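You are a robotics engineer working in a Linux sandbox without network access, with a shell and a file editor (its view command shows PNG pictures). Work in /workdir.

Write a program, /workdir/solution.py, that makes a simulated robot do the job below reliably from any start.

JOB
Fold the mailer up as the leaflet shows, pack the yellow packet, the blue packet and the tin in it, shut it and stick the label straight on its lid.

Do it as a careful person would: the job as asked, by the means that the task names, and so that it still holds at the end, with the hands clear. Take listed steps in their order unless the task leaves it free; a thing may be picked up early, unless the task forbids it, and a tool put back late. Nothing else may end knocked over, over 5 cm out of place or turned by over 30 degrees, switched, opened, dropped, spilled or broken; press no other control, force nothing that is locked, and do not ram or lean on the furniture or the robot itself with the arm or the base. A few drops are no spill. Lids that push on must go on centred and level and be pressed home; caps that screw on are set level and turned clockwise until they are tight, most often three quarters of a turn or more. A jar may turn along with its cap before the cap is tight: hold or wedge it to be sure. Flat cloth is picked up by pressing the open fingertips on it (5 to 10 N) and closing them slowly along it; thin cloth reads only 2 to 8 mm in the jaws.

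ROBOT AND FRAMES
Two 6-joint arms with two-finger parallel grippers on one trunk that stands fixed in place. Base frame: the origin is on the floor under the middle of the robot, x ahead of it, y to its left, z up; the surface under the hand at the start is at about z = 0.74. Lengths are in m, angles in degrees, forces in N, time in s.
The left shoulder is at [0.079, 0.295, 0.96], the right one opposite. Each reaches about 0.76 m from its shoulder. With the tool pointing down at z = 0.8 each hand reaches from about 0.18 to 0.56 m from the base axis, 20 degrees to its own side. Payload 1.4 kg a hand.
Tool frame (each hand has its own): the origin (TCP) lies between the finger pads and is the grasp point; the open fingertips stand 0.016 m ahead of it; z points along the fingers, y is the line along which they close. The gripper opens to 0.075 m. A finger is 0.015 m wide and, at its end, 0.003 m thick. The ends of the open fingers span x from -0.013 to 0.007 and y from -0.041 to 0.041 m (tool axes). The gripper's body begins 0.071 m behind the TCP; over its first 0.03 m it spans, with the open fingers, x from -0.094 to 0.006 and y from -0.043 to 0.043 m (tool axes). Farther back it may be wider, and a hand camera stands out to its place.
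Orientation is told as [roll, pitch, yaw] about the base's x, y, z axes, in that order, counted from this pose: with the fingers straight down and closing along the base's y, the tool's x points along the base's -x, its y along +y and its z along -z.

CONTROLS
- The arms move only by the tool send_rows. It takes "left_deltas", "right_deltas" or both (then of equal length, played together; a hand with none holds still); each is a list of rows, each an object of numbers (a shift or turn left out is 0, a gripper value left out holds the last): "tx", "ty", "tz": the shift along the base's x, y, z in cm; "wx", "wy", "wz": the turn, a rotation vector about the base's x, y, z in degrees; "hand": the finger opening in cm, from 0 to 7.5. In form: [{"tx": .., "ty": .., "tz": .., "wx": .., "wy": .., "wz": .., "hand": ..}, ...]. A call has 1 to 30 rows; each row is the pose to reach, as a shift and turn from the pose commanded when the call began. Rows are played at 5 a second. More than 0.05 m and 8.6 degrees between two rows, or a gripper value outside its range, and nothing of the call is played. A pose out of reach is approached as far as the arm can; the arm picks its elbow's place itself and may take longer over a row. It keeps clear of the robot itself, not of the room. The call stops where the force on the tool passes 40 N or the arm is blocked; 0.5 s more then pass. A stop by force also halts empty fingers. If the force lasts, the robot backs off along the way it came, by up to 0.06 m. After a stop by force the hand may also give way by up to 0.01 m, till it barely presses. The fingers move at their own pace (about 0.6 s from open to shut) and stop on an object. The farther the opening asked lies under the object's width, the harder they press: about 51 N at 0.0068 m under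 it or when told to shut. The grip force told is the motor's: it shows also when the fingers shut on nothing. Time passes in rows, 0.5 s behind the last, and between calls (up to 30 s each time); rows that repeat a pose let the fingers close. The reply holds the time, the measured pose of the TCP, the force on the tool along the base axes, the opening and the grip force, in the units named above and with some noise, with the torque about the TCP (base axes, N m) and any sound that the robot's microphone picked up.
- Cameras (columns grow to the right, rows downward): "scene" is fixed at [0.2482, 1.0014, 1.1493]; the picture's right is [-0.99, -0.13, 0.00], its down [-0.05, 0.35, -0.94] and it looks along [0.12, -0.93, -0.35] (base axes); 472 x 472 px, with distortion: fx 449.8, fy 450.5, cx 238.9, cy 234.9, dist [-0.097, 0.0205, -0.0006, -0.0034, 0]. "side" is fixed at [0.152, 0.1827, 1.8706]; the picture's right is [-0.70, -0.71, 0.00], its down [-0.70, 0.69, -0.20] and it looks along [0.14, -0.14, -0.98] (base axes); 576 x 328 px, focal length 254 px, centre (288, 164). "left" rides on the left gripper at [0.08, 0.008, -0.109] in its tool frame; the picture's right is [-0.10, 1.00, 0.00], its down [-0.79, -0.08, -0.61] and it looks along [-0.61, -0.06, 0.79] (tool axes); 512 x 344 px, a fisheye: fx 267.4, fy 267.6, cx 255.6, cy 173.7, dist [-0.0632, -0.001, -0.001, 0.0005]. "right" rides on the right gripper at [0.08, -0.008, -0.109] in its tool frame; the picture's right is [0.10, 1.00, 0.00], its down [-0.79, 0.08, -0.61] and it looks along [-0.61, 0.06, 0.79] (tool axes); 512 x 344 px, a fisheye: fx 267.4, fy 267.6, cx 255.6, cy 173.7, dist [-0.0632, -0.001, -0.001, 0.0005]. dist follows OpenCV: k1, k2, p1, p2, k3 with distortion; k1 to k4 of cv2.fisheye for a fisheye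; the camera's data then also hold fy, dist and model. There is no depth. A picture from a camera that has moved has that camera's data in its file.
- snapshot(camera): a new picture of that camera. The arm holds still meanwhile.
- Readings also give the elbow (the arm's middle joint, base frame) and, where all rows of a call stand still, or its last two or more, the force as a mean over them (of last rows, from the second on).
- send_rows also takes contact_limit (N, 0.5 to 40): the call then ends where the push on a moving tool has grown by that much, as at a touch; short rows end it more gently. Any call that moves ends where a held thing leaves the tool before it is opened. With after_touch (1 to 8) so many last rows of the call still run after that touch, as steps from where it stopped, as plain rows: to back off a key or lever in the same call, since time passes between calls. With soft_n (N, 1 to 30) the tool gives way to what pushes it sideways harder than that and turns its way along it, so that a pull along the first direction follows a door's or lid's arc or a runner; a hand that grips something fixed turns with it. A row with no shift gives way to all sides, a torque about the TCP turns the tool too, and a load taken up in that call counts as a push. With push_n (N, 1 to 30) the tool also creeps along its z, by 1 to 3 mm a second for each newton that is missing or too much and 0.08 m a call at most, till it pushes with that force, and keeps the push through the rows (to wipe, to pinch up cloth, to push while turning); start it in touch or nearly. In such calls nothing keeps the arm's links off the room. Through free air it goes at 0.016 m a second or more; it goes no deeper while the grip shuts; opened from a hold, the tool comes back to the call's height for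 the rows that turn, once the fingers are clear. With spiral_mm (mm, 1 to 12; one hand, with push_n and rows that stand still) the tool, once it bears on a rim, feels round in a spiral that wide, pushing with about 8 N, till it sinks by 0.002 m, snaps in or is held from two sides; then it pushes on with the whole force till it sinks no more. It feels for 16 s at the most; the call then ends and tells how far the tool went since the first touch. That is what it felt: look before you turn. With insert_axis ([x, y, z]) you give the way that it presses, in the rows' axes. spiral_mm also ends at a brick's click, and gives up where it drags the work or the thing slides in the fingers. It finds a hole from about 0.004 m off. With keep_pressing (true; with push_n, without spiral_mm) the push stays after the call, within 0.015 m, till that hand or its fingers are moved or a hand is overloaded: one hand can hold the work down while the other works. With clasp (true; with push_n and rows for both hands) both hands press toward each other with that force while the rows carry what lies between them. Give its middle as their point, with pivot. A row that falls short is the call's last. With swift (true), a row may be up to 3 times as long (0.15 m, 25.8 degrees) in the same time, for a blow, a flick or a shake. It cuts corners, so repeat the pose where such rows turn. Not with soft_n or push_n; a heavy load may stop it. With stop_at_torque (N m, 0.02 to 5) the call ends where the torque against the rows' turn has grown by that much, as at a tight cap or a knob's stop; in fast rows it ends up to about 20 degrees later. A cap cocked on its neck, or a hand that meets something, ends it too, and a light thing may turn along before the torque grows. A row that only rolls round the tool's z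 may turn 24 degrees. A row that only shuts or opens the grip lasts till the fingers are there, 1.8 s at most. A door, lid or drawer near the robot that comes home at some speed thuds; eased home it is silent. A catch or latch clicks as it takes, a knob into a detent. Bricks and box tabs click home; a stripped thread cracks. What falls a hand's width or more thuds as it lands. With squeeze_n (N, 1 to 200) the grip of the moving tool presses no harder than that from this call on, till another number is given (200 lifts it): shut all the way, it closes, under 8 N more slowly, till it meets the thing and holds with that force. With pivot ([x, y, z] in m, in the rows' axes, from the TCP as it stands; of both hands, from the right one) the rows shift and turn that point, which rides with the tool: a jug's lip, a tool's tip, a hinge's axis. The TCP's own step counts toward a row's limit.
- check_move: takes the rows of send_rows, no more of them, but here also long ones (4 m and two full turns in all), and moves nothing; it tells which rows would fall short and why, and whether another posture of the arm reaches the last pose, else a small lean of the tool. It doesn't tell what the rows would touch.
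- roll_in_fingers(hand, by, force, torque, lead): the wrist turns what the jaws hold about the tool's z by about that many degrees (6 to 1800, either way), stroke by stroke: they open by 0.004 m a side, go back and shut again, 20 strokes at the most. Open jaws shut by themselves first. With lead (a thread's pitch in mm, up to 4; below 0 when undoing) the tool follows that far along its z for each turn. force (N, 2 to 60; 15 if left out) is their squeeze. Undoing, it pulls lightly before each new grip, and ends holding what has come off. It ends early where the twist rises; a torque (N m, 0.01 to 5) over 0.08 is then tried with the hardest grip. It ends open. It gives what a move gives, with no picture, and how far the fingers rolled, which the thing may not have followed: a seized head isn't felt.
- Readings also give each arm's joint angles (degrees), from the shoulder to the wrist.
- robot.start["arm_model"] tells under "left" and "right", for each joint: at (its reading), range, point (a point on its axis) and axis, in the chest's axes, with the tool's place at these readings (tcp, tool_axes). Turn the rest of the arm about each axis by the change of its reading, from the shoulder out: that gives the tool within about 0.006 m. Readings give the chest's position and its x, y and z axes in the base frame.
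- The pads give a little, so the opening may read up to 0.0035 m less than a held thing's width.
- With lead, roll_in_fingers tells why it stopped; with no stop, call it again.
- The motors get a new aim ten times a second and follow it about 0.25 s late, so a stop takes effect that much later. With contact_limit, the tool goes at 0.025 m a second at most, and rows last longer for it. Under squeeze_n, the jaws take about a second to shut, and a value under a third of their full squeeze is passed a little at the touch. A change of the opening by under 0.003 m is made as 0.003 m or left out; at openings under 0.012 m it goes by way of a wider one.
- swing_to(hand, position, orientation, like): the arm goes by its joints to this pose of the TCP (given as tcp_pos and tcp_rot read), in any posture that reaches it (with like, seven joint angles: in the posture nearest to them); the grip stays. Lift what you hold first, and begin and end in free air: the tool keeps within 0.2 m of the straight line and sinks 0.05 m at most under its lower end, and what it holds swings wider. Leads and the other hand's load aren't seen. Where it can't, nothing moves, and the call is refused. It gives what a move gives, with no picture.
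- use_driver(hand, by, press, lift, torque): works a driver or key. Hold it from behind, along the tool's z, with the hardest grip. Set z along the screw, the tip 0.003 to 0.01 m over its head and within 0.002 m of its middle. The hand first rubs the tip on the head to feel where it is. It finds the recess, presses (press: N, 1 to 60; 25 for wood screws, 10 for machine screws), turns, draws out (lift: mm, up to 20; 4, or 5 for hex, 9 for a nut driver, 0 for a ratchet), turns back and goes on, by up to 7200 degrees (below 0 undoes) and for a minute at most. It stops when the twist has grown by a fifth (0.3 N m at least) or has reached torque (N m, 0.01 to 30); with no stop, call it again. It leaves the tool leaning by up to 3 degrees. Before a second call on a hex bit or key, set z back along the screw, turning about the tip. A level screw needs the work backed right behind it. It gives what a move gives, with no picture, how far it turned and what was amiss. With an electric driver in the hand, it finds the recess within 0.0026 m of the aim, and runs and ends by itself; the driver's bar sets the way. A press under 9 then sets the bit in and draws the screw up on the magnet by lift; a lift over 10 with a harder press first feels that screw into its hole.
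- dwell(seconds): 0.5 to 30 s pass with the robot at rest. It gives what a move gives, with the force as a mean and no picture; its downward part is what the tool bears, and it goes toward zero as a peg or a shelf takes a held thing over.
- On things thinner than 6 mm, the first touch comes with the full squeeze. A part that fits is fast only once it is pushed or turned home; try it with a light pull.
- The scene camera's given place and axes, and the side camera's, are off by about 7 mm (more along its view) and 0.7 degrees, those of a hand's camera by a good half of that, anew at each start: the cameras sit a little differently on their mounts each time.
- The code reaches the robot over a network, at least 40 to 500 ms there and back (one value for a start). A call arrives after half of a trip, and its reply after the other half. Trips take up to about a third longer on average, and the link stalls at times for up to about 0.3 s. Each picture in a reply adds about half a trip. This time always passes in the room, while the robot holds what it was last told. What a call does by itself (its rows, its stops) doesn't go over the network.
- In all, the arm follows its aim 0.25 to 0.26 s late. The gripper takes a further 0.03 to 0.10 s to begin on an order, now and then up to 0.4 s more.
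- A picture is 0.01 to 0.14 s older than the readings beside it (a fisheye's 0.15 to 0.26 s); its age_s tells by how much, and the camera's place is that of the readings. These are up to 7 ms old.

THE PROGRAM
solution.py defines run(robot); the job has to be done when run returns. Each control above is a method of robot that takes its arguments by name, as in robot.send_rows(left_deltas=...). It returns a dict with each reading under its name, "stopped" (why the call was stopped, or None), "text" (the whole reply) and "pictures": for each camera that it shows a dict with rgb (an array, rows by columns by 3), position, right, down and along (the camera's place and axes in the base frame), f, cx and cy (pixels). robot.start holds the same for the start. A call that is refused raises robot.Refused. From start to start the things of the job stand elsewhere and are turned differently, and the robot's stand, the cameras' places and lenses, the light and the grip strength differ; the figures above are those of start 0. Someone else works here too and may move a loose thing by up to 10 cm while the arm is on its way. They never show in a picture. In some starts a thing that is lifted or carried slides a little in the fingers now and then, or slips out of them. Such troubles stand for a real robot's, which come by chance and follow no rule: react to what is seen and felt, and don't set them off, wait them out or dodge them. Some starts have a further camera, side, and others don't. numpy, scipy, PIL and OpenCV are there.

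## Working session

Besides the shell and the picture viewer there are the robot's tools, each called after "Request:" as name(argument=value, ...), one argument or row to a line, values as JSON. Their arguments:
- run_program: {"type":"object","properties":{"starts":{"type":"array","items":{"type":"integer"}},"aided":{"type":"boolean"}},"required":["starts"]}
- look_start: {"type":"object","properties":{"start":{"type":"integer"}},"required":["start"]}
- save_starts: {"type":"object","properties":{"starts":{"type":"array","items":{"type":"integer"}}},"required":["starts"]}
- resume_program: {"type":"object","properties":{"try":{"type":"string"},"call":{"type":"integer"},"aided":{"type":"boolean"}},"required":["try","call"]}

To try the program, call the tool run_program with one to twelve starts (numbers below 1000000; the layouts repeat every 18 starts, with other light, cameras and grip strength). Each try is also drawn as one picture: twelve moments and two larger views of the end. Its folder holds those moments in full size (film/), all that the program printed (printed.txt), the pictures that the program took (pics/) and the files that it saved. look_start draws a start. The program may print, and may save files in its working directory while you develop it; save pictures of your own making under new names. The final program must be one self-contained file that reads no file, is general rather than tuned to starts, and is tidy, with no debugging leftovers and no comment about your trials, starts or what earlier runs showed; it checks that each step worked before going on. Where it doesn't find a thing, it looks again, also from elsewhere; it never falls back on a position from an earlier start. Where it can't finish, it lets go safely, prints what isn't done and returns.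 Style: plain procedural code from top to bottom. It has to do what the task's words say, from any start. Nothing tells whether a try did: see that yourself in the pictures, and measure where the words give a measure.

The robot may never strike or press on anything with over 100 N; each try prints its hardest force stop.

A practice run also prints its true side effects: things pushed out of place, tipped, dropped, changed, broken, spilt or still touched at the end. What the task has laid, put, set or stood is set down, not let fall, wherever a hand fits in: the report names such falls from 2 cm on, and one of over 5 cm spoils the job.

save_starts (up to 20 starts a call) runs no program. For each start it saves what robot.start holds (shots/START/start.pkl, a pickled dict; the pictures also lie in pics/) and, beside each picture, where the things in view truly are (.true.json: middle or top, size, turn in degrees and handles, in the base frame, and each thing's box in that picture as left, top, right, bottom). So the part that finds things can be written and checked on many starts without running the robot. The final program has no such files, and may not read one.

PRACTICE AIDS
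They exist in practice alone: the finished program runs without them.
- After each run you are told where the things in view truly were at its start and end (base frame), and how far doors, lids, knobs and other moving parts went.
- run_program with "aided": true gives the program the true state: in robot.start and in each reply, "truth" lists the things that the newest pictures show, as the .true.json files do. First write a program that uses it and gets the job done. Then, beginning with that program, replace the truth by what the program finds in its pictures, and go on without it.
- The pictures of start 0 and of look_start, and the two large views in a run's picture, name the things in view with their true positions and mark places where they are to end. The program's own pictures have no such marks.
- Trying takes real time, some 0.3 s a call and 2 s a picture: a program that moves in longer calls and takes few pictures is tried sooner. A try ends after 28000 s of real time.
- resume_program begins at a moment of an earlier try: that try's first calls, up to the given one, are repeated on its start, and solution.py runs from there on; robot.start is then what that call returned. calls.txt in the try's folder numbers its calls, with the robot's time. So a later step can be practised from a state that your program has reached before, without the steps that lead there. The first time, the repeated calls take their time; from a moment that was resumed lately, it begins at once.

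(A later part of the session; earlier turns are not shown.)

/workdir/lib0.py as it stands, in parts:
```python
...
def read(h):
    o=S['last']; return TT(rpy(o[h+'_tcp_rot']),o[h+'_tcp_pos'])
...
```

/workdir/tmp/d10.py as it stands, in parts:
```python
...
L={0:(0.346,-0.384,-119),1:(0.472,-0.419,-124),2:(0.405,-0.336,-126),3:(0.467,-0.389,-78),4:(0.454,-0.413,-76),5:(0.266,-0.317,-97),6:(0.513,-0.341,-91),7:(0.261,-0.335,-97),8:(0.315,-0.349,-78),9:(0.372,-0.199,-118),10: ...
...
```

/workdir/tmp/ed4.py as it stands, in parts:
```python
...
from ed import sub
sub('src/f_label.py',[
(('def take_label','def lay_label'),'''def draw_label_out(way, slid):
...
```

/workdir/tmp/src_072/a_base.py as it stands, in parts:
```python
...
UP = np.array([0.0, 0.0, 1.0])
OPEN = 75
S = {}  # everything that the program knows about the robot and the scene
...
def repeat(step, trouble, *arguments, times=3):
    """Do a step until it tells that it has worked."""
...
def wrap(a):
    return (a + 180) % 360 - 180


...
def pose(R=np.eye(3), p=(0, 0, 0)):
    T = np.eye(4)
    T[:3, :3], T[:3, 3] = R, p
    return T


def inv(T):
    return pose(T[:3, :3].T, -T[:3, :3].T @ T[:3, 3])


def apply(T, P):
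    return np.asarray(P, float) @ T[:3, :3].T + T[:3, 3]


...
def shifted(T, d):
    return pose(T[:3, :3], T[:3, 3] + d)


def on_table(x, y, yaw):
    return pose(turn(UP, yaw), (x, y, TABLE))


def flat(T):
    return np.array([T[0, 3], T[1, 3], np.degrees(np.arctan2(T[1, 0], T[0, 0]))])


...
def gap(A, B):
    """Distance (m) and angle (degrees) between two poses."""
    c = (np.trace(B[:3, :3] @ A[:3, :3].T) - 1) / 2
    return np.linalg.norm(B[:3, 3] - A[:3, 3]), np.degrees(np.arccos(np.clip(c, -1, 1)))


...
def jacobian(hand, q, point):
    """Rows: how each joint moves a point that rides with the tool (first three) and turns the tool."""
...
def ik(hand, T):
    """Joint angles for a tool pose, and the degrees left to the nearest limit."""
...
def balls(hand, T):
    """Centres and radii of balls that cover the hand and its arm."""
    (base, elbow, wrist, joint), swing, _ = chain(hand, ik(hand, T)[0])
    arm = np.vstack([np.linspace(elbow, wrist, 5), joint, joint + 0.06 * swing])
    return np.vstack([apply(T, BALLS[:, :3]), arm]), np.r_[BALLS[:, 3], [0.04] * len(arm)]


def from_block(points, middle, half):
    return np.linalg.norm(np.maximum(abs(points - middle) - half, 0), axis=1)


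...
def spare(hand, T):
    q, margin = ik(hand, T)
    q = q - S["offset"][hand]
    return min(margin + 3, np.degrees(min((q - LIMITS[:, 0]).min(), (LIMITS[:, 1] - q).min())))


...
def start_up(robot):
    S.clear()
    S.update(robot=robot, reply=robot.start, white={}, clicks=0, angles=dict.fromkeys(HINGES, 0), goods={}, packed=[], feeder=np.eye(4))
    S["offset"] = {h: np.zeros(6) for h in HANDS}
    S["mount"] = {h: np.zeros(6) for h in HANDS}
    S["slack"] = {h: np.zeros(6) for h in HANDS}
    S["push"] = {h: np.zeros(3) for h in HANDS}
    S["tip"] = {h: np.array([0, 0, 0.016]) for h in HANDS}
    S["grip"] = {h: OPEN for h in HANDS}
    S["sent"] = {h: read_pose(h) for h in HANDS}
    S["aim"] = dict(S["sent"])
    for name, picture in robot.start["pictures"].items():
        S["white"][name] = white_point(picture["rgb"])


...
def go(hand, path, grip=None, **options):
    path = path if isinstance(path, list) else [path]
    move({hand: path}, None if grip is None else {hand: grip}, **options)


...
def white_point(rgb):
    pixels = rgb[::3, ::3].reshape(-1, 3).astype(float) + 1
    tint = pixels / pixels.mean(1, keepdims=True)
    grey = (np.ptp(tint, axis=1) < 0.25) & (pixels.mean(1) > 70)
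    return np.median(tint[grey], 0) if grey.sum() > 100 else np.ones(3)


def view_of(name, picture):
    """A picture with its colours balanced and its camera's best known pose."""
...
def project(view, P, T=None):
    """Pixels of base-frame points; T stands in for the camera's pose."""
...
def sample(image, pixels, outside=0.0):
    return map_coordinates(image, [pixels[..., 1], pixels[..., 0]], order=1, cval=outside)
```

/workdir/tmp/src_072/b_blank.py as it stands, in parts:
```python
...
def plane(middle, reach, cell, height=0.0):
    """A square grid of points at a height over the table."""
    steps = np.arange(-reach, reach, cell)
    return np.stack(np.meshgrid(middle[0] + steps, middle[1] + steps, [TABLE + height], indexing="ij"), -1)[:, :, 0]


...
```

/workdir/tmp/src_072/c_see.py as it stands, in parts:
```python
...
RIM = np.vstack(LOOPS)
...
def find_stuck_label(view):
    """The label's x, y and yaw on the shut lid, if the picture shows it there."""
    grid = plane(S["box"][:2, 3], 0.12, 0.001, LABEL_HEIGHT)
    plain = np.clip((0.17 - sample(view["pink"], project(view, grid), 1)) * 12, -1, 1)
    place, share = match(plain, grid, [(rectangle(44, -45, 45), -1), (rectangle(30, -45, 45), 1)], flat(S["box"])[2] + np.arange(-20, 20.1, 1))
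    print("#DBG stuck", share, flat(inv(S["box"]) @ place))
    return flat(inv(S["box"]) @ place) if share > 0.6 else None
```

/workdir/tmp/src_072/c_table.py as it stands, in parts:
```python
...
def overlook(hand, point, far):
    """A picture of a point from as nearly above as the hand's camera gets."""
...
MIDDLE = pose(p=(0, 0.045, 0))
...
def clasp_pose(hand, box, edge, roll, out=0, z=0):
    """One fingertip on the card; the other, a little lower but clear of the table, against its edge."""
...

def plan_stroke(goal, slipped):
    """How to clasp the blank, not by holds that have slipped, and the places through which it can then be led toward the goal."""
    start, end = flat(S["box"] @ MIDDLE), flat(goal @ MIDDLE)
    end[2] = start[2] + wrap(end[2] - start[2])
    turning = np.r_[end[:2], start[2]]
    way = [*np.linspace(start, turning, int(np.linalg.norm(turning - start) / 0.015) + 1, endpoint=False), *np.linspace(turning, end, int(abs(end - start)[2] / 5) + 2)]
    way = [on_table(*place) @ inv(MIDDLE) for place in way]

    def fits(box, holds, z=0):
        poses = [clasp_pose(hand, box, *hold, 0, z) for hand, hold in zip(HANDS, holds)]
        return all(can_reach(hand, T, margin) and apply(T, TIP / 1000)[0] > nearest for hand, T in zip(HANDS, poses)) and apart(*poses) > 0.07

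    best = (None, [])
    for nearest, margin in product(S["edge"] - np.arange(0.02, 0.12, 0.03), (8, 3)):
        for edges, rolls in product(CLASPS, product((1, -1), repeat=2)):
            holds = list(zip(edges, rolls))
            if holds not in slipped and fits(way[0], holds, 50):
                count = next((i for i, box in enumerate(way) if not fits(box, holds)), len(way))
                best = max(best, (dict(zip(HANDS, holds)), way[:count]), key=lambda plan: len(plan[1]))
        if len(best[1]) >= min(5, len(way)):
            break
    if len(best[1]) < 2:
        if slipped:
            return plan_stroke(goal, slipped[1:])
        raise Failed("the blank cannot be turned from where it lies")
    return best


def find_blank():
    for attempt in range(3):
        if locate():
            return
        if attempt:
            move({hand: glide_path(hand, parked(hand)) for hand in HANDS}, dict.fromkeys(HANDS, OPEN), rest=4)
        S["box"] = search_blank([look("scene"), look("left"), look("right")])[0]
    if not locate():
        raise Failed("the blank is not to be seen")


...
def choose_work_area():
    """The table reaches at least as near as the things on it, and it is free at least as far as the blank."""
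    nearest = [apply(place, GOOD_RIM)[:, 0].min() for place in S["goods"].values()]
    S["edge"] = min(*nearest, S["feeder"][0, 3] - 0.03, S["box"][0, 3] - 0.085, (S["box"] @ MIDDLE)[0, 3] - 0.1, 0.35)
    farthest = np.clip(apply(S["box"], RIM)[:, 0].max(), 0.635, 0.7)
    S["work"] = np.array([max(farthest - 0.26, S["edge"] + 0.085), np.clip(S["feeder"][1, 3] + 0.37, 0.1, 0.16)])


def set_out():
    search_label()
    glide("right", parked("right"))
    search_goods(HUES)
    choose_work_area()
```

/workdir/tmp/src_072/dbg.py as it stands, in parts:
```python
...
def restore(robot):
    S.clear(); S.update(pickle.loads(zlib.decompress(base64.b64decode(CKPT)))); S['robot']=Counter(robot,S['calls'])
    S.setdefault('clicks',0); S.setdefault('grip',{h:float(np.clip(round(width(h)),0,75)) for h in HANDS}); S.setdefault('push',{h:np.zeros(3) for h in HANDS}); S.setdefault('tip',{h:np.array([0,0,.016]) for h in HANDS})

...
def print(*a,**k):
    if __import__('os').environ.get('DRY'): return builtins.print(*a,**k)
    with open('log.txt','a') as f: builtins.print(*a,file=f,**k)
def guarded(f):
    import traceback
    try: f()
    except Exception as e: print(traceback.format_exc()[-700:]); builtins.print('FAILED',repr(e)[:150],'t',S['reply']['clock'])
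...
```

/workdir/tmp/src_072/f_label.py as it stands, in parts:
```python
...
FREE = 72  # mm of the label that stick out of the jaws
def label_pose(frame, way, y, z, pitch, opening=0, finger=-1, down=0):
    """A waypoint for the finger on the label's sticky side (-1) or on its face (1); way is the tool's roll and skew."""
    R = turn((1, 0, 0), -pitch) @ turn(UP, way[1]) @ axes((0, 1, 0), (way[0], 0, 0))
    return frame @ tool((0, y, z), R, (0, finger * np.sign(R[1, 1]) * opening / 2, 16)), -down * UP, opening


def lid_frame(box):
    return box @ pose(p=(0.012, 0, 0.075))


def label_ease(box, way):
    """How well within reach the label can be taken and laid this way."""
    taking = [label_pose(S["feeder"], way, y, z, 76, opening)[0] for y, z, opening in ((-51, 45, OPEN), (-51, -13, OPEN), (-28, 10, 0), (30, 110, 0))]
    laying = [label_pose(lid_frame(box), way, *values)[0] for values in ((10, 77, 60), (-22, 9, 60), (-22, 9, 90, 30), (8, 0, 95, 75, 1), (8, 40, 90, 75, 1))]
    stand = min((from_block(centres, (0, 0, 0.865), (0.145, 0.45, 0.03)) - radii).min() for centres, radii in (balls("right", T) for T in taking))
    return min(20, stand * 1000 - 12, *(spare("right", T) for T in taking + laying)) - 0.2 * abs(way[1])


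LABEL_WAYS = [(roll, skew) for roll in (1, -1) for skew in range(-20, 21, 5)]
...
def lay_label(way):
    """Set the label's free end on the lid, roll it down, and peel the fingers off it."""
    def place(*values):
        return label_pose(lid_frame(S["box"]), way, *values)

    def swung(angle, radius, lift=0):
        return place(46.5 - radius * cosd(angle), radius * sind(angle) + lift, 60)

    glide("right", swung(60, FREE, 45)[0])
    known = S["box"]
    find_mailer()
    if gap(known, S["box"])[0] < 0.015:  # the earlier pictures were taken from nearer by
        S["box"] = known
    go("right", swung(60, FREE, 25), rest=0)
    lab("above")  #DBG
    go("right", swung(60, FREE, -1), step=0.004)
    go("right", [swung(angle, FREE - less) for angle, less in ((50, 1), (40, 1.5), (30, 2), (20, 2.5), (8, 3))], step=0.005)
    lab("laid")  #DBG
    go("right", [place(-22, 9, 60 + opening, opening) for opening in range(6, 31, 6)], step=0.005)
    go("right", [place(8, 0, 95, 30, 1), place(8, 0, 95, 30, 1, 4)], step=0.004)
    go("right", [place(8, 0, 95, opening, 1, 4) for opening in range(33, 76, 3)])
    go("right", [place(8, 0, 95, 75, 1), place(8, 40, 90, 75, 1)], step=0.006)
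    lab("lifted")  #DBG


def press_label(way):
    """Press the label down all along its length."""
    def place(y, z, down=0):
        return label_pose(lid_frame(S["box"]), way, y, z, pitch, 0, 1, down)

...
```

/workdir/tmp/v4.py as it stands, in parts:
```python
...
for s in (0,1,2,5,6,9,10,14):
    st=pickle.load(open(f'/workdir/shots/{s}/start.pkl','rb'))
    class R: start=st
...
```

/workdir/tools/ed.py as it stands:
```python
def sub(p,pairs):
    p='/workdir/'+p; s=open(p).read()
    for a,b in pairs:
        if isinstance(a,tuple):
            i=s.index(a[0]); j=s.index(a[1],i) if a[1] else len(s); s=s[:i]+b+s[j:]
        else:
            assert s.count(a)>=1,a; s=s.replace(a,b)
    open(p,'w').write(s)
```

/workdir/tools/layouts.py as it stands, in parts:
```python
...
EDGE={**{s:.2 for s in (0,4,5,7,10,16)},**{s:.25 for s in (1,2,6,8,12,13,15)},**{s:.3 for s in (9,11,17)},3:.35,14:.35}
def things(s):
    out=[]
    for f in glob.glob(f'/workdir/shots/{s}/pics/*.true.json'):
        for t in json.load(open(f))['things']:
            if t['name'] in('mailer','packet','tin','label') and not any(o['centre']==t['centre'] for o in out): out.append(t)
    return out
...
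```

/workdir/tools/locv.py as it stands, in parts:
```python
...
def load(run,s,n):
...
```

View /workdir/tmp/a.png

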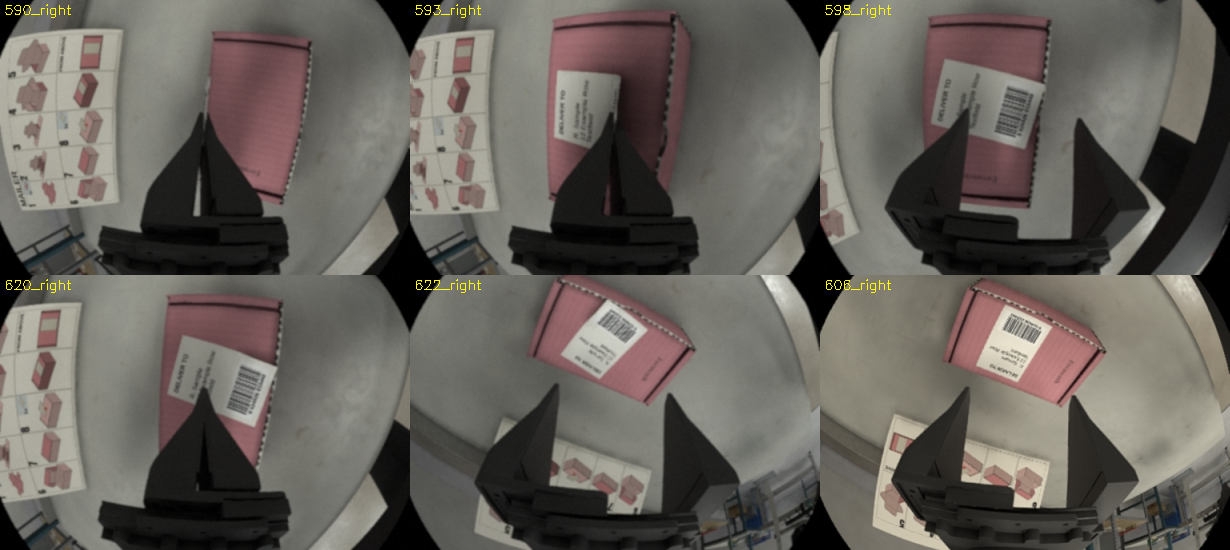

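```bash
cd /workdir; cat > tmp/q1.py <<'E'
import sys,pickle; sys.path.insert(0,'/workdir/tools'); sys.path.insert(0,'/workdir/tmp')
from design import *
from layouts import things,EDGE
print([(s,EDGE[s],[t['yaw'] for t in things(s) if t['name']=='mailer'][0]) for s in range(18)])
S.update(pickle.load(open('/workdir/runs/072_start153/ck_clear_goods.pkl','rb')))
T=clasp_pose('right',S['box'],(-42,297.5,270),-1,8,8); print(np.degrees(ik('right',T)[0]).round(),T[:3,3].round(3),T[:3,2].round(2), np.linalg.svd(jacobian('right',ik('right',T)[0],T[:3,3]))[1].round(3))
S.update(pickle.load(open('/workdir/runs/072_start151/ck_pushed.pkl','rb')))
for way in [(r,k) for r in(1,-1) for k in(-20,-10,0,10,20)]:
    taking = [label_pose(S["feeder"], way, y, z, 76, opening)[0] for y, z, opening in ((-51, 45, OPEN), (-51, -13, OPEN), (-28, 10, 0), (30, 110, 0))]
    laying = [label_pose(lid_frame(S['box']), way, *values)[0] for values in ((10, 77, 60), (-22, 9, 60), (-22, 9, 90, 30), (8, 0, 95, 75, 1), (8, 40, 90, 75, 1))]
    stand = [(from_block(centres, (0, 0, 0.865), (0.145, 0.45, 0.03)) - radii) for centres, radii in (balls("right", T) for T in taking)]
    print(way,[(round(s.min()*1000),int(s.argmin())) for s in stand],[round(spare('right',T)) for T in taking+laying],np.degrees(ik('right',taking[3])[0]).round())
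E
python3 tmp/q1.py; grep -n -B2 -A1 'stop' runs/072_start153/calls.txt | cut -c1-260 | head
```

```text
[(0, 0.2, -26.0), (1, 0.25, 129.0), (2, 0.25, 144.0), (3, 0.35, -92.0), (4, 0.2, -80.0), (5, 0.2, 6.0), (6, 0.25, -80.0), (7, 0.2, -121.0), (8, 0.25, -66.0), (9, 0.3, 149.0), (10, 0.2, -89.0), (11, 0.3, 61.0), (12, 0.25, 94.0), (13, 0.25, -42.0), (14, 0.35, -71.0), (15, 0.25, -130.0), (16, 0.2, -55.0), (17, 0.3, 66.0)]
[  39.   21.  137.   16.   91. -112.] [ 0.3 -0.1  0.8] [ 0.1  0.1 -1. ] [1.8 1.4 1.  0.2 0.2 0.2]
(1, -20) [(46, 1), (33, 1), (19, 1), (114, 2)] [26, 18, 18, 33, 42, 55, 12, 10, 11] [ 17. -14. 133.  58. 114. -62.]
(1, -10) [(47, 1), (29, 1), (16, 1), (117, 1)] [24, 14, 15, 34, 52, 64, 21, 19, 19] [  9. -20. 134.  56. 104. -71.]
(1, 0) [(47, 1), (25, 1), (14, 1), (117, 1)] [23, 12, 13, 34, 60, 59, 29, 26, 27] [  0. -24. 134.  56.  92. -81.]
(1, 10) [(46, 1), (22, 1), (11, 1), (117, 1)] [24, 12, 13, 30, 56, 52, 36, 33, 33] [-10. -25. 134.  58.  80. -91.]
(1, 20) [(44, 1), (17, 5), (9, 1), (115, 1)] [15, 14, 14, 19, 52, 46, 42, 38, 39] [ -21.  -23.  132.   61.   68. -102.]
(-1, -20) [(47, 1), (15, 2), (10, 2), (117, 1)] [20, 13, 13, 21, -8, -11, -3, -3, -5] [ -7. -25. 134.  58. 111.  92.]
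(-1, -10) [(44, 2), (12, 2), (5, 2), (116, 2)] [23, 12, 13, 31, -1, -3, 2, 2, 0] [-18. -25. 134.  56.  98.  82.]
(-1, 0) [(37, 2), (11, 2), (0, 2), (108, 2)] [25, 14, 15, 35, 5, 3, 6, 6, 5] [-28. -23. 133.  56.  86.  72.]
(-1, 10) [(29, 2), (11, 2), (-2, 2), (99, 2)] [27, 18, 18, 33, 10, 8, 10, 10, 9] [-36. -17. 132.  57.  75.  63.]
(-1, 20) [(22, 2), (13, 2), (0, 2), (90, 2)] [30, 22, 22, 31, 14, 13, 14, 13, 13] [-42. -10. 130.  60.  66.  55.]
```

```bash
cd /workdir; cat > tmp/q4.py <<'E'
import sys,pickle,inspect; sys.path.insert(0,'/workdir/tools'); sys.path.insert(0,'/workdir/tmp')
from design import *
import design as D
from layouts import things,EDGE
from d10 import L
src=open('/workdir/src/c_table.py').read(); i=src.index('def plan_stroke'); j=src.index('def find_blank')
for lim in (180,120):
  exec(src[i:j].replace('wrap(end[2] - start[2])',f'(end[2]-start[2]+{lim})%360-{lim}'))
  for s in (1,2,9):
    T=things(s); m=[t for t in T if t['name']=='mailer'][0]
    S['box']=on_table(*m['centre'][:2],m['yaw']); S['feeder']=shifted(on_table(*L[s]),UP*.075)
    S['goods']={str(i):on_table(*t['centre'][:2],t['yaw']) for i,t in enumerate(t for t in T if t['name'] in('packet','tin'))}
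    choose_work_area(); goal = on_table(*S["work"], 5) @ inv(MIDDLE); print(lim,s,S['work'].round(3).tolist(),'%.3f'%S['edge'])
    try:
      for i_ in range(9):
        if gap(S["box"], goal)[0] < 0.022 and gap(S["box"], goal)[1] < 6: break
        holds,way=plan_stroke(goal,[]); S['box']=way[-1]
        x=min(apply(b,(e[0]/1000,e[1]/1000,0))[0] for b in way for e,r in holds.values())
        print('   %.0f>%.0f n%d on table %.0f feeder %.0f'%(flat(way[0])[2],flat(way[-1])[2],len(way),(x-EDGE[s])*1000,1000*min(from_block(apply(inv(S['feeder'])@b,RIM),(0,.038,0),(.06,.059,1)).min() for b in way)),[h[0][:2] for h in holds.values()])
    except Failed as e: print('  ',e)
E
python3 tmp/q4.py; grep -n '^ *\(79\|80\|81\|82\)\b' runs/072_start153/calls.txt | cut -c1-200; grep '^!!' runs/072_start153/log.txt | head -5
```

```text
180 1 [0.378, 0.1] 0.293
   129>20 n33 on table 43 feeder 132 [(137.5, -86), (-137.5, -86)]
   20>5 n5 on table 82 feeder 294 [(42, 297.5), (42, -126)]
180 2 [0.44, 0.1] 0.346
   144>144 n14 on table 24 feeder 3 [(22, -126), (22, 297.5)]
   144>30 n25 on table 50 feeder 117 [(137.5, 86), (-137.5, 86)]
   30>5 n7 on table 101 feeder 173 [(42, 297.5), (42, -126)]
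180 9 [0.405, 0.16] 0.310
   149>144 n7 on table -10 feeder 17 [(-42, -126), (-42, 297.5)]
   144>35 n24 on table -32 feeder 38 [(137.5, 86), (-137.5, 86)]
   35>5 n8 on table -5 feeder 92 [(42, 297.5), (42, -126)]
120 1 [0.378, 0.1] 0.293
   129>139 n13 on table 111 feeder 132 [(137.5, -86), (-137.5, -86)]
   139>139 n2 on table 111 feeder 267 [(137.5, -86), (-137.5, -86)]
   139>139 n2 on table 111 feeder 267 [(137.5, -86), (-137.5, -86)]
   139>139 n2 on table 111 feeder 267 [(137.5, -86), (-137.5, -86)]
   139>139 n2 on table 111 feeder 267 [(137.5, -86), (-137.5, -86)]
   139>139 n2 on table 111 feeder 267 [(137.5, -86), (-137.5, -86)]
   139>139 n2 on table 111 feeder 267 [(137.5, -86), (-137.5, -86)]
   139>139 n2 on table 111 feeder 267 [(137.5, -86), (-137.5, -86)]
   139>139 n2 on table 111 feeder 267 [(137.5, -86), (-137.5, -86)]
120 2 [0.44, 0.1] 0.346
   144>-128 n32 on table 24 feeder 3 [(22, -126), (22, 297.5)]
   -128>-29 n22 on table 90 feeder 117 [(-137.5, 86), (137.5, 86)]
   -29>5 n9 on table 143 feeder 176 [(42, 297.5), (42, -126)]
120 9 [0.405, 0.16] 0.310
   149>154 n7 on table 11 feeder 17 [(-42, -126), (-42, 297.5)]
   154>169 n5 on table -39 feeder 39 [(137.5, 86), (-137.5, 86)]
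   169>-167 n7 on table 96 feeder 39 [(-42, -126), (-42, 297.5)]
   -167>-157 n4 on table -1 feeder 42 [(42, -126), (42, 297.5)]
   -157>-113 n11 on table -6 feeder 64 [(-137.5, 86), (137.5, 86)]
   -113>-34 n18 on table 14 feeder 38 [(-137.5, 86), (137.5, 86)]
   -34>5 n10 on table 43 feeder 96 [(42, 297.5), (42, -126)]
79:79 175.5 s snapshot
80:80 177.2 s send_rows
81:81 178.7 s send_rows
82:82 180.4 s send_rows
!! stopped in row 3 (right hand): the force on the tool passed its limit at 48 N (the readings are from after the stop); the commanded pose is now the measured one
```

```bash
cd /workdir; cat > tmp/q5.py <<'E'
import sys,pickle; sys.path.insert(0,'/workdir/tools'); sys.path.insert(0,'/workdir/tmp')
from design import *
from layouts import things,EDGE
from d10 import L
ims=[]
def edge_scores(view):
    grid = plane((0.28, 0.1), 0.44, 0.004)[75:146]
    light = np.log(sample(view["light"], project(view, grid), np.nan) + 10)
    return grid[2:-2, 0, 0], np.nanmedian(abs(light[4:] - light[:-4]), 1)
for s in range(18):
    T=things(s); m=[t for t in T if t['name']=='mailer'][0]
    S['box']=on_table(*m['centre'][:2],m['yaw']); S['feeder']=shifted(on_table(*L[s]),UP*.075)
    S['goods']={str(i):on_table(*t['centre'][:2],t['yaw']) for i,t in enumerate(t for t in T if t['name'] in('packet','tin'))}
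    choose_work_area()
    st=pickle.load(open(f'/workdir/shots/{s}/start.pkl','rb')); S['white']={n:white_point(p['rgb']) for n,p in st['pictures'].items()}
    v=view_of('scene',st['pictures']['scene']); xs,sc=edge_scores(v); i=np.nanargmax(sc)
    rest=np.nanmax(np.where(abs(xs-xs[i])>.025,sc,0))
    print(s,EDGE[s],'est %.3f far %.3f work %.3f'%(S['edge'],apply(S['box'],RIM)[:,0].max(),S['work'][0]),'seen %.3f %.2f/%.2f'%(xs[i],sc[i],rest))
E
python3 tmp/q5.py 2>&1 | grep -v Warn
```

```text
0 0.2 est 0.256 far 0.608 work 0.375 seen 0.148 0.58/0.20
1 0.25 est 0.293 far 0.617 work 0.378 seen 0.236 0.14/0.08
2 0.25 est 0.346 far 0.709 work 0.440 seen 0.236 0.09/0.03
3 0.35 est 0.350 far 0.740 work 0.440 seen 0.148 0.89/0.27
4 0.2 est 0.272 far 0.660 work 0.400 seen 0.204 0.12/0.04
5 0.2 est 0.236 far 0.643 work 0.383 seen 0.156 0.81/0.23
6 0.25 est 0.323 far 0.711 work 0.440 seen 0.148 0.58/0.06
7 0.2 est 0.227 far 0.606 work 0.375 seen 0.208 0.64/0.05
8 0.25 est 0.285 far 0.724 work 0.440 seen 0.196 0.76/0.39
9 0.3 est 0.310 far 0.665 work 0.405 seen 0.192 0.72/0.10
10 0.2 est 0.233 far 0.616 work 0.375 seen 0.168 0.89/0.26
11 0.3 est 0.350 far 0.695 work 0.435 seen 0.344 0.21/0.13
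12 0.25 est 0.289 far 0.611 work 0.375 seen 0.200 0.62/0.31
13 0.25 est 0.287 far 0.727 work 0.440 seen 0.224 0.63/0.18
14 0.35 est 0.350 far 0.751 work 0.440 seen 0.332 0.13/0.09
15 0.25 est 0.281 far 0.758 work 0.440 seen 0.164 0.87/0.13
16 0.2 est 0.256 far 0.620 work 0.375 seen 0.172 0.82/0.19
17 0.3 est 0.341 far 0.693 work 0.433 seen 0.292 0.07/0.05
```

```bash
cd /workdir; python3 - <<'E'
import sys; sys.path.insert(0,'tools')
from ed import sub
sub('src/c_table.py',[
(('''    farthest = np.clip(apply(S["box"], RIM)''','''

def set_out'''),'''    farthest = max(apply(S["box"], RIM)[:, 0].max(), np.interp(S["edge"], (0.27, 0.31), (0.635, 0.7)))
    S["work"] = np.array([min(farthest, 0.7) - 0.26, np.clip(S["feeder"][1, 3] + 0.37, 0.1, 0.16)])
'''),
('''    """The table reaches at least as near as the things on it, and it is free at least as far as the blank."""''','''    """The table reaches at least as near as the things on it; it is free as far as the blank, and for the blank's length."""'''),
])
sub('src/f_label.py',[
('''return box @ pose(p=(0.012, 0, 0.075))''','''return box @ pose(p=(0.012, 0.003, 0.075))'''),
(('''    go("right", [place(8, 0, 95, 30, 1), place(8, 0, 95, 30, 1, 4)], step=0.004)''','''    go("right", [place(8, 0, 95, opening, 1, 4)'''),
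'''    for opening in (56, 43, 30):
        go("right", place(opening - 22, 7, 92, opening, 1), rest=1)
        go("right", [place(opening - 22, 0, 95, opening, 1, down) for down in (0, 4)], step=0.004)
        if opening > 30:
            go("right", [place(opening - 22, z, 95, opening, 1) for z in (0, 7)], rest=0)
'''),
])
E
sed -i 's/for lim in (180,120)/for lim in (180,)/; s/for s in (1,2,9)/for s in (1,9,12)/' tmp/q4.py; python3 tmp/q4.py; python3 tmp/p2.py 3 8 9
cat > exp.py <<'E'
def run(robot):
    restore(robot)
    def f():
        way=WAY
        repeat(take_label,'x',way,times=2); lay_label(way); press_label(way)
        find_stuck_label(overlook("right", lid_frame(S["box"])[:3, 3], 0.25))
    guarded(f)
WAY=(1,-20)
E
python3 tools/build.py runs/072_start151/ck_pushed.pkl
```

```text
180 1 [0.412, 0.1] 0.293
   129>35 n30 on table 25 feeder 132 [(137.5, 86), (-137.5, 86)]
   35>5 n8 on table 53 feeder 265 [(42, 297.5), (42, -126)]
180 9 [0.44, 0.16] 0.310
   149>134 n10 on table -12 feeder 17 [(-42, -126), (-42, 297.5)]
   134>35 n22 on table 3 feeder 44 [(137.5, 86), (-137.5, 86)]
   35>5 n8 on table 30 feeder 96 [(42, 297.5), (42, -126)]
180 12 [0.405, 0.1] 0.289
   94>20 n19 on table 71 feeder 150 [(137.5, -86), (-137.5, -86)]
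   20>5 n5 on table 109 feeder 222 [(42, 297.5), (42, -126)]
9 3/f16 3/f19 3/f13 3/f16 3/f16 3/f21 3/f18 3/f18
resume at call 538
```

Request:
resume_program(
  try="072_start151",
  call=538,
  aided=true,
)

```text
start 151: the program ran to its end; ended at 1201 s after 31 calls; force stops 0; side effects: rm label is still touched; picture: runs/073_start151/film.png
truly, at the start (base frame, m): mailer middle [0.32, 0.102, 0.741], turned -121.0 degrees; packet middle [0.285, 0.443, 0.748], turned 44.0 degrees; mailer inside top [0.324, 0.1, 0.743], turned -121.0 degrees; packet middle [0.414, 0.452, 0.748], turned -63.0 degrees; tin middle [0.599, 0.262, 0.748], turned -149.0 degrees; label middle [0.261, -0.335, 0.815], turned -97.0 degrees; mailer left front ear middle [0.301, 0.243, 0.741], turned to -0.0 degrees (shut 90.0, open 0.0); mailer right outer wall middle [0.255, -0.007, 0.741], turned to -0.0 degrees (shut 90.0, open 0.0); mailer right wall top middle [0.234, -0.042, 0.741], turned to 0.0 degrees (shut 90.0, open 0.0); mailer right back ear middle [0.339, -0.039, 0.741], turned to 0.0 degrees (shut 90.0, open 0.0); mailer right front ear middle [0.187, 0.052, 0.741], turned to -0.0 degrees (shut 90.0, open 0.0); mailer left wall top middle [0.406, 0.245, 0.741], turned to 0.0 degrees (shut 90.0, open 0.0); mailer right inner wall middle [0.214, -0.075, 0.741], turned to 0.0 degrees (shut 90.0, open 0.0); mailer left inner wall middle [0.427, 0.279, 0.741], turned to 0.0 degrees (shut 90.0, open 0.0); mailer left outer wall middle [0.386, 0.211, 0.741], turned to -0.0 degrees (shut 90.0, open 0.0); mailer back wall middle [0.398, 0.055, 0.741], turned to -0.0 degrees (shut 90.0, open 0.0)
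truly, at the end (base frame, m): mailer middle [0.443, -0.047, 0.741], turned -81.0 degrees; packet middle [0.439, -0.048, 0.767], turned -79.0 degrees; packet middle [0.438, -0.048, 0.783], turned 102.0 degrees; tin middle [0.437, -0.048, 0.751], turned 101.0 degrees; label middle [0.462, -0.056, 0.828], turned -81.0 degrees; mailer lid middle [0.443, -0.047, 0.812], turned to 91.5 degrees (shut 90.0, open 0.0); mailer back wall middle [0.495, -0.038, 0.778], turned to 91.1 degrees (shut 90.0, open 0.0); mailer tuck flap middle [0.392, -0.055, 0.777], turned to 88.2 degrees (shut 90.0, open 0.0); mailer right wall top middle [0.457, -0.133, 0.815], turned to 88.6 degrees (shut 90.0, open 0.0); mailer right lid wing middle [0.457, -0.122, 0.785], turned to 96.6 degrees (shut 90.0, open 0.0); mailer front wall middle [0.389, -0.056, 0.778], turned to 89.3 degrees (shut 90.0, open 0.0); mailer left wall top middle [0.429, 0.04, 0.815], turned to 88.6 degrees (shut 90.0, open 0.0); mailer right inner wall middle [0.456, -0.13, 0.779], turned to 90.9 degrees (shut 90.0, open 0.0); mailer left lid wing middle [0.432, 0.031, 0.785], turned to 92.6 degrees (shut 90.0, open 0.0); mailer right back ear middle [0.486, -0.129, 0.776], turned to 89.5 degrees (shut 90.0, open 0.0); mailer right outer wall middle [0.457, -0.137, 0.778], turned to 89.6 degrees (shut 90.0, open 0.0)
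truly, parts that move: mailer left front ear turns from 90 (shut) to 0 (open) degrees: -0 at the start, -11.8 to 166.2 on the way, 89.5 at the end; mailer right outer wall turns from 90 (shut) to 0 (open) degrees: -0 at the start, -0.2 to 90.5 on the way, 89.6 at the end; mailer right wall top turns from 90 (shut) to 0 (open) degrees: 0 at the start, 0 to 91.4 on the way, 88.6 at the end; mailer right back ear turns from 90 (shut) to 0 (open) degrees: 0 at the start, -9.4 to 168.3 on the way, 89.5 at the end; mailer right front ear turns from 90 (shut) to 0 (open) degrees: -0 at the start, -11.8 to 166.4 on the way, 89.5 at the end; mailer left wall top turns from 90 (shut) to 0 (open) degrees: 0 at the start, -0.1 to 99.1 on the way, 88.6 at the end; mailer right inner wall turns from 90 (shut) to 0 (open) degrees: 0 at the start, 0 to 111.5 on the way, 90.9 at the end; mailer left inner wall turns from 90 (shut) to 0 (open) degrees: 0 at the start, 0 to 110.9 on the way, 90.8 at the end
FAILED Failed('an arm cannot go on: its way is out of reach') t 1201.0
```

```bash
cd /workdir; grep -v 'fit_label\|^  ' runs/073_start151/log.txt | cut -c1-230 | head -24
```

```text
hover t1140 w74.8 near -1,-51.3,46.0 far 21,64 lab [ 0.  0. -0.] -97.0 0 [-1.  1.]
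hooked t1150 w74.8 near -1,-30.8,8.1 far 42,26 lab [ 1.  4. 11.] -97.0 0 [ 0. 22.]
off t1168 w0.3 near -0,32.6,112.1 far 33,112 lab [ 1. 35. 83.] -97.0 77 [ 39. 127.]
#DBG spots 0.44174033
LOC 46 t1172 share 0.93 doubt 1.7 moved -2,1,0 err -2.6,0.8,0.3 t0 
label above t1176 w0.30 [0.465, -0.055, 0.878] [ 10.  26. 138.] yaw -80.0/-80 tilt 63 [0.837, 0.918]
label laid t1184 w0.30 [0.454, -0.06, 0.827] [13. 14. 87.] yaw -80.0/-80 tilt 3 [0.813, 0.84]
LIMIT right -6 [ 41.  77.  22.  96. 104. -57.]
!! right hand out of reach, approached as far as the arm can: row 3 (row 3: joint 4 at its end (1 is at the shoulder); short by 0.005 m and 1.0 degrees)
#DBG stop ['right'] row 3 (row 3: joint 4 at its end (1 is at the shoulder); short by 0.005 m and 1.0 degrees)
LIMIT right -6 [ 41.  77.  22.  96. 104. -57.]
!! right hand out of reach, approached as far as the arm can: row 4 (row 4: joint 4 at its end (1 is at the shoulder); short by 0.004 m and 2.0 degrees)
#DBG stop ['right'] row 4 (row 4: joint 4 at its end (1 is at the shoulder); short by 0.004 m and 2.0 degrees)
LIMIT right -6 [ 41.  77.  22.  96. 104. -57.]
!! right hand out of reach, approached as far as the arm can: row 2 (row 2: joint 4 at its end (1 is at the shoulder); short by 0.006 m and 2.0 degrees)
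#DBG stop ['right'] row 2 (row 2: joint 4 at its end (1 is at the shoulder); short by 0.006 m and 2.0 degrees)
LIMIT right -6 [ 41.  77.  22.  96. 104. -57.]
!! right hand out of reach, approached as far as the arm can: row 2 (row 2: joint 4 at its end (1 is at the shoulder); short by 0.005 m and 2.0 degrees)
#DBG stop ['right'] row 2 (row 2: joint 4 at its end (1 is at the shoulder); short by 0.005 m and 2.0 degrees)
LIMIT right -6 [ 41.  77.  22.  96. 104. -57.]
!! right hand out of reach, approached as far as the arm can: row 2 (row 2: joint 4 at its end (1 is at the shoulder); short by 0.005 m and 2.0 degrees)
#DBG stop ['right'] row 2 (row 2: joint 4 at its end (1 is at the shoulder); short by 0.005 m and 2.0 degrees)
LIMIT right -6 [ 41.  77.  22.  96. 104. -57.]
!! right hand out of reach, approached as far as the arm can: row 1 (row 1: joint 4 at its end (1 is at the shoulder); short by 0.005 m and 1.0 degrees)
```

```bash
cd /workdir
for s in 142 143 147 150 151 152 154 155 156; do echo $s $(grep -h '^off t' runs/072_start$s/log.txt | sed 's/.*near \(.*\) far.*\[\(.*\)\]$/\1 z \2/') $(grep -h 'label above\|label laid' runs/072_start$s/log.txt | sed 's/.*tilt/tilt/' | tr '\n' ';'); done
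python3 - <<'E'
import sys; sys.path.insert(0,'tools')
from ed import sub
sub('src/f_label.py',[
(('''    for opening in (56, 43, 30):''','''    go("right", [place(8, 0, 95, opening, 1, 4)'''),
'''    for y in (22, 8):
        go("right", place(y, 7, 92, y + 22, 1), rest=1)
        go("right", [place(y, 0, 95, y + 22, 1, down) for down in (0, 4, 4, 0)], step=0.004, rest=0)
        go("right", place(y, 7, 95, y + 22, 1) if y > 8 else place(y, 0, 95, y + 22, 1, 4))
'''),
('''swung(60, FREE, -1), step=0.004)''','''swung(60, FREE, -4), step=0.004)'''),
('''[swung(angle, FREE - less) for angle, less in ((50, 1), (40, 1.5), (30, 2), (20, 2.5), (8, 3))]''','''[swung(angle, FREE - less, -less) for angle, less in ((50, 3), (40, 3), (30, 3), (20, 2.5))] + [swung(8, FREE - 3)]'''),
('''(8, 0, 95, 75, 1), (8, 40, 90, 75, 1))]''','''(22, 0, 95, 44, 1), (8, 40, 90, 75, 1))]'''),
])
E
cat > tmp/q1.py <<'E'
import sys,pickle; sys.path.insert(0,'/workdir/tools'); sys.path.insert(0,'/workdir/tmp')
from design import *
for s in (142,143,147,150,151,152,154,155,156):
    S.update(pickle.load(open(f'/workdir/runs/072_start{s}/ck_pushed.pkl','rb')))
    print(s,[(w,round(label_ease(S['box'],w))) for w in sorted(LABEL_WAYS,key=lambda w:-label_ease(S['box'],w))[:3]],[round(spare('right',label_pose(lid_frame(S['box']),(r,0),22,0,95,44,1)[0])) for r in (1,-1)])
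E
python3 tmp/q1.py
```

```text
142 off t563 w23.7 89.6 91.2 88.3 X83.6 z0.6 F-0,0,-0 e0,1,1 |411 180 -76 t0 off t702 w24.2 89.6 89.6 89.8 X83.4 z0.8 F0,-0,-1 e1,-1,-4 |413 132 -86 t0 -3,29.2,109.4 z 40. 128. tilt 63 [0.839, 0.92];tilt 2 [0.816, 0.844];
143 off t591 w24.4 89.6 89.8 89.7 X83.5 z0.8 F-1,1,0 e-2,1,-0 |425 155 -81 t0 off t743 w24.3 89.6 89.4 90.0 X83.4 z0.8 F0,0,-1 e1,-0,-2 |413 109 -89 t0 -3,31.0,108.8 z 41. 129. tilt 64 [0.838, 0.919];tilt 1 [0.816, 0.843];
147 off t668 w23.6 89.6 91.4 88.1 X83.6 z0.6 F-1,1,2 e-1,3,3 |456 149 -83 t0 off t822 w24.3 89.6 89.2 90.2 X83.4 z0.8 F0,-1,1 e1,3,3 |432 94 -93 t0 -3,33.3,110.7 z 42. 131. tilt 63 [0.838, 0.919];tilt 3 [0.814, 0.842];
150 off t590 w24.5 89.6 90.9 88.6 X83.5 z0.6 F1,-1,-0 e-0,1,1 |431 162 -80 t0 off t729 w24.3 89.6 89.1 90.4 X83.6 z0.8 F-0,-1,-0 e1,1,0 |424 110 -89 t0 -4,29.2,110.1 z 41. 129. tilt 64 [0.839, 0.92];tilt 3 [0.814, 0.841];
151 off t618 w24.3 89.6 89.8 89.6 X83.4 z0.8 F0,-1,0 e-3,-1,-2 |421 171 -79 t0 off t765 w24.4 89.6 89.6 89.9 X83.6 z0.8 F1,1,-1 e3,-1,-3 |416 125 -87 t0 -1,32.5,112.5 z 47. 136. tilt 63 [0.845, 0.925];tilt 7 [0.816, 0.846];
152 off t537 w24.4 89.6 90.4 89.1 X83.5 z0.7 F-1,0,0 e1,3,2 |413 172 -80 t0 off t650 w24.4 89.6 89.8 89.7 X83.5 z0.8 F0,1,-1 e2,2,-1 |415 122 -87 t0 -3,33.7,107.0 z 35. 123. tilt 63 [0.833, 0.914];tilt 2 [0.814, 0.84];
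154 off t492 w24.5 89.6 90.2 89.3 X83.5 z0.7 F-1,0,-0 e-1,1,1 |420 157 -81 t0 off t611 w24.1 89.6 89.6 89.9 X83.6 z0.8 F1,0,0 e1,1,-1 |407 105 -90 t0 -2,30.8,107.3 z 45. 133. tilt 63 [0.845, 0.925];tilt 11 [0.814, 0.847];
155 off t653 w24.3 89.6 89.9 89.6 X83.5 z0.7 F-1,0,-0 e-1,-1,-1 |423 161 -81 t0 off t790 w24.3 89.6 89.4 90.1 X83.6 z0.8 F0,-0,-1 e0,1,-1 |416 115 -90 t0 0,32.0,107.9 z 47. 136. tilt 64 [0.845, 0.926];tilt 11 [0.815, 0.849];
156 off t545 w24.4 89.6 90.6 88.8 X83.4 z0.7 F-1,0,0 e-2,-0,-1 |424 160 -82 t0 off t681 w24.4 89.6 89.4 90.0 X83.4 z0.8 F1,0,-0 e2,1,-1 |421 113 -88 t0 -2,29.5,108.4 z 40. 128. tilt 64 [0.839, 0.92];tilt 2 [0.815, 0.842];
142 [((1, 0), 20), ((1, -5), 19), ((1, 5), 19)] [30, 4]
143 [((1, 5), 19), ((1, 10), 18), ((1, 0), 18)] [18, 11]
147 [((-1, 0), 13), ((-1, -5), 12), ((-1, 5), 12)] [13, 13]
150 [((1, 5), 19), ((1, 10), 18), ((1, 0), 18)] [18, 11]
151 [((1, -15), 3), ((1, -10), 2), ((1, -5), 2)] [20, 7]
152 [((-1, 0), 18), ((-1, 5), 17), ((-1, 10), 17)] [16, 18]
154 [((1, 5), 19), ((1, 0), 17), ((1, 10), 16)] [17, 12]
155 [((1, 5), 18), ((1, 10), 18), ((1, 15), 17)] [16, 9]
156 [((1, 5), 19), ((1, 10), 18), ((1, 0), 17)] [17, 10]
```

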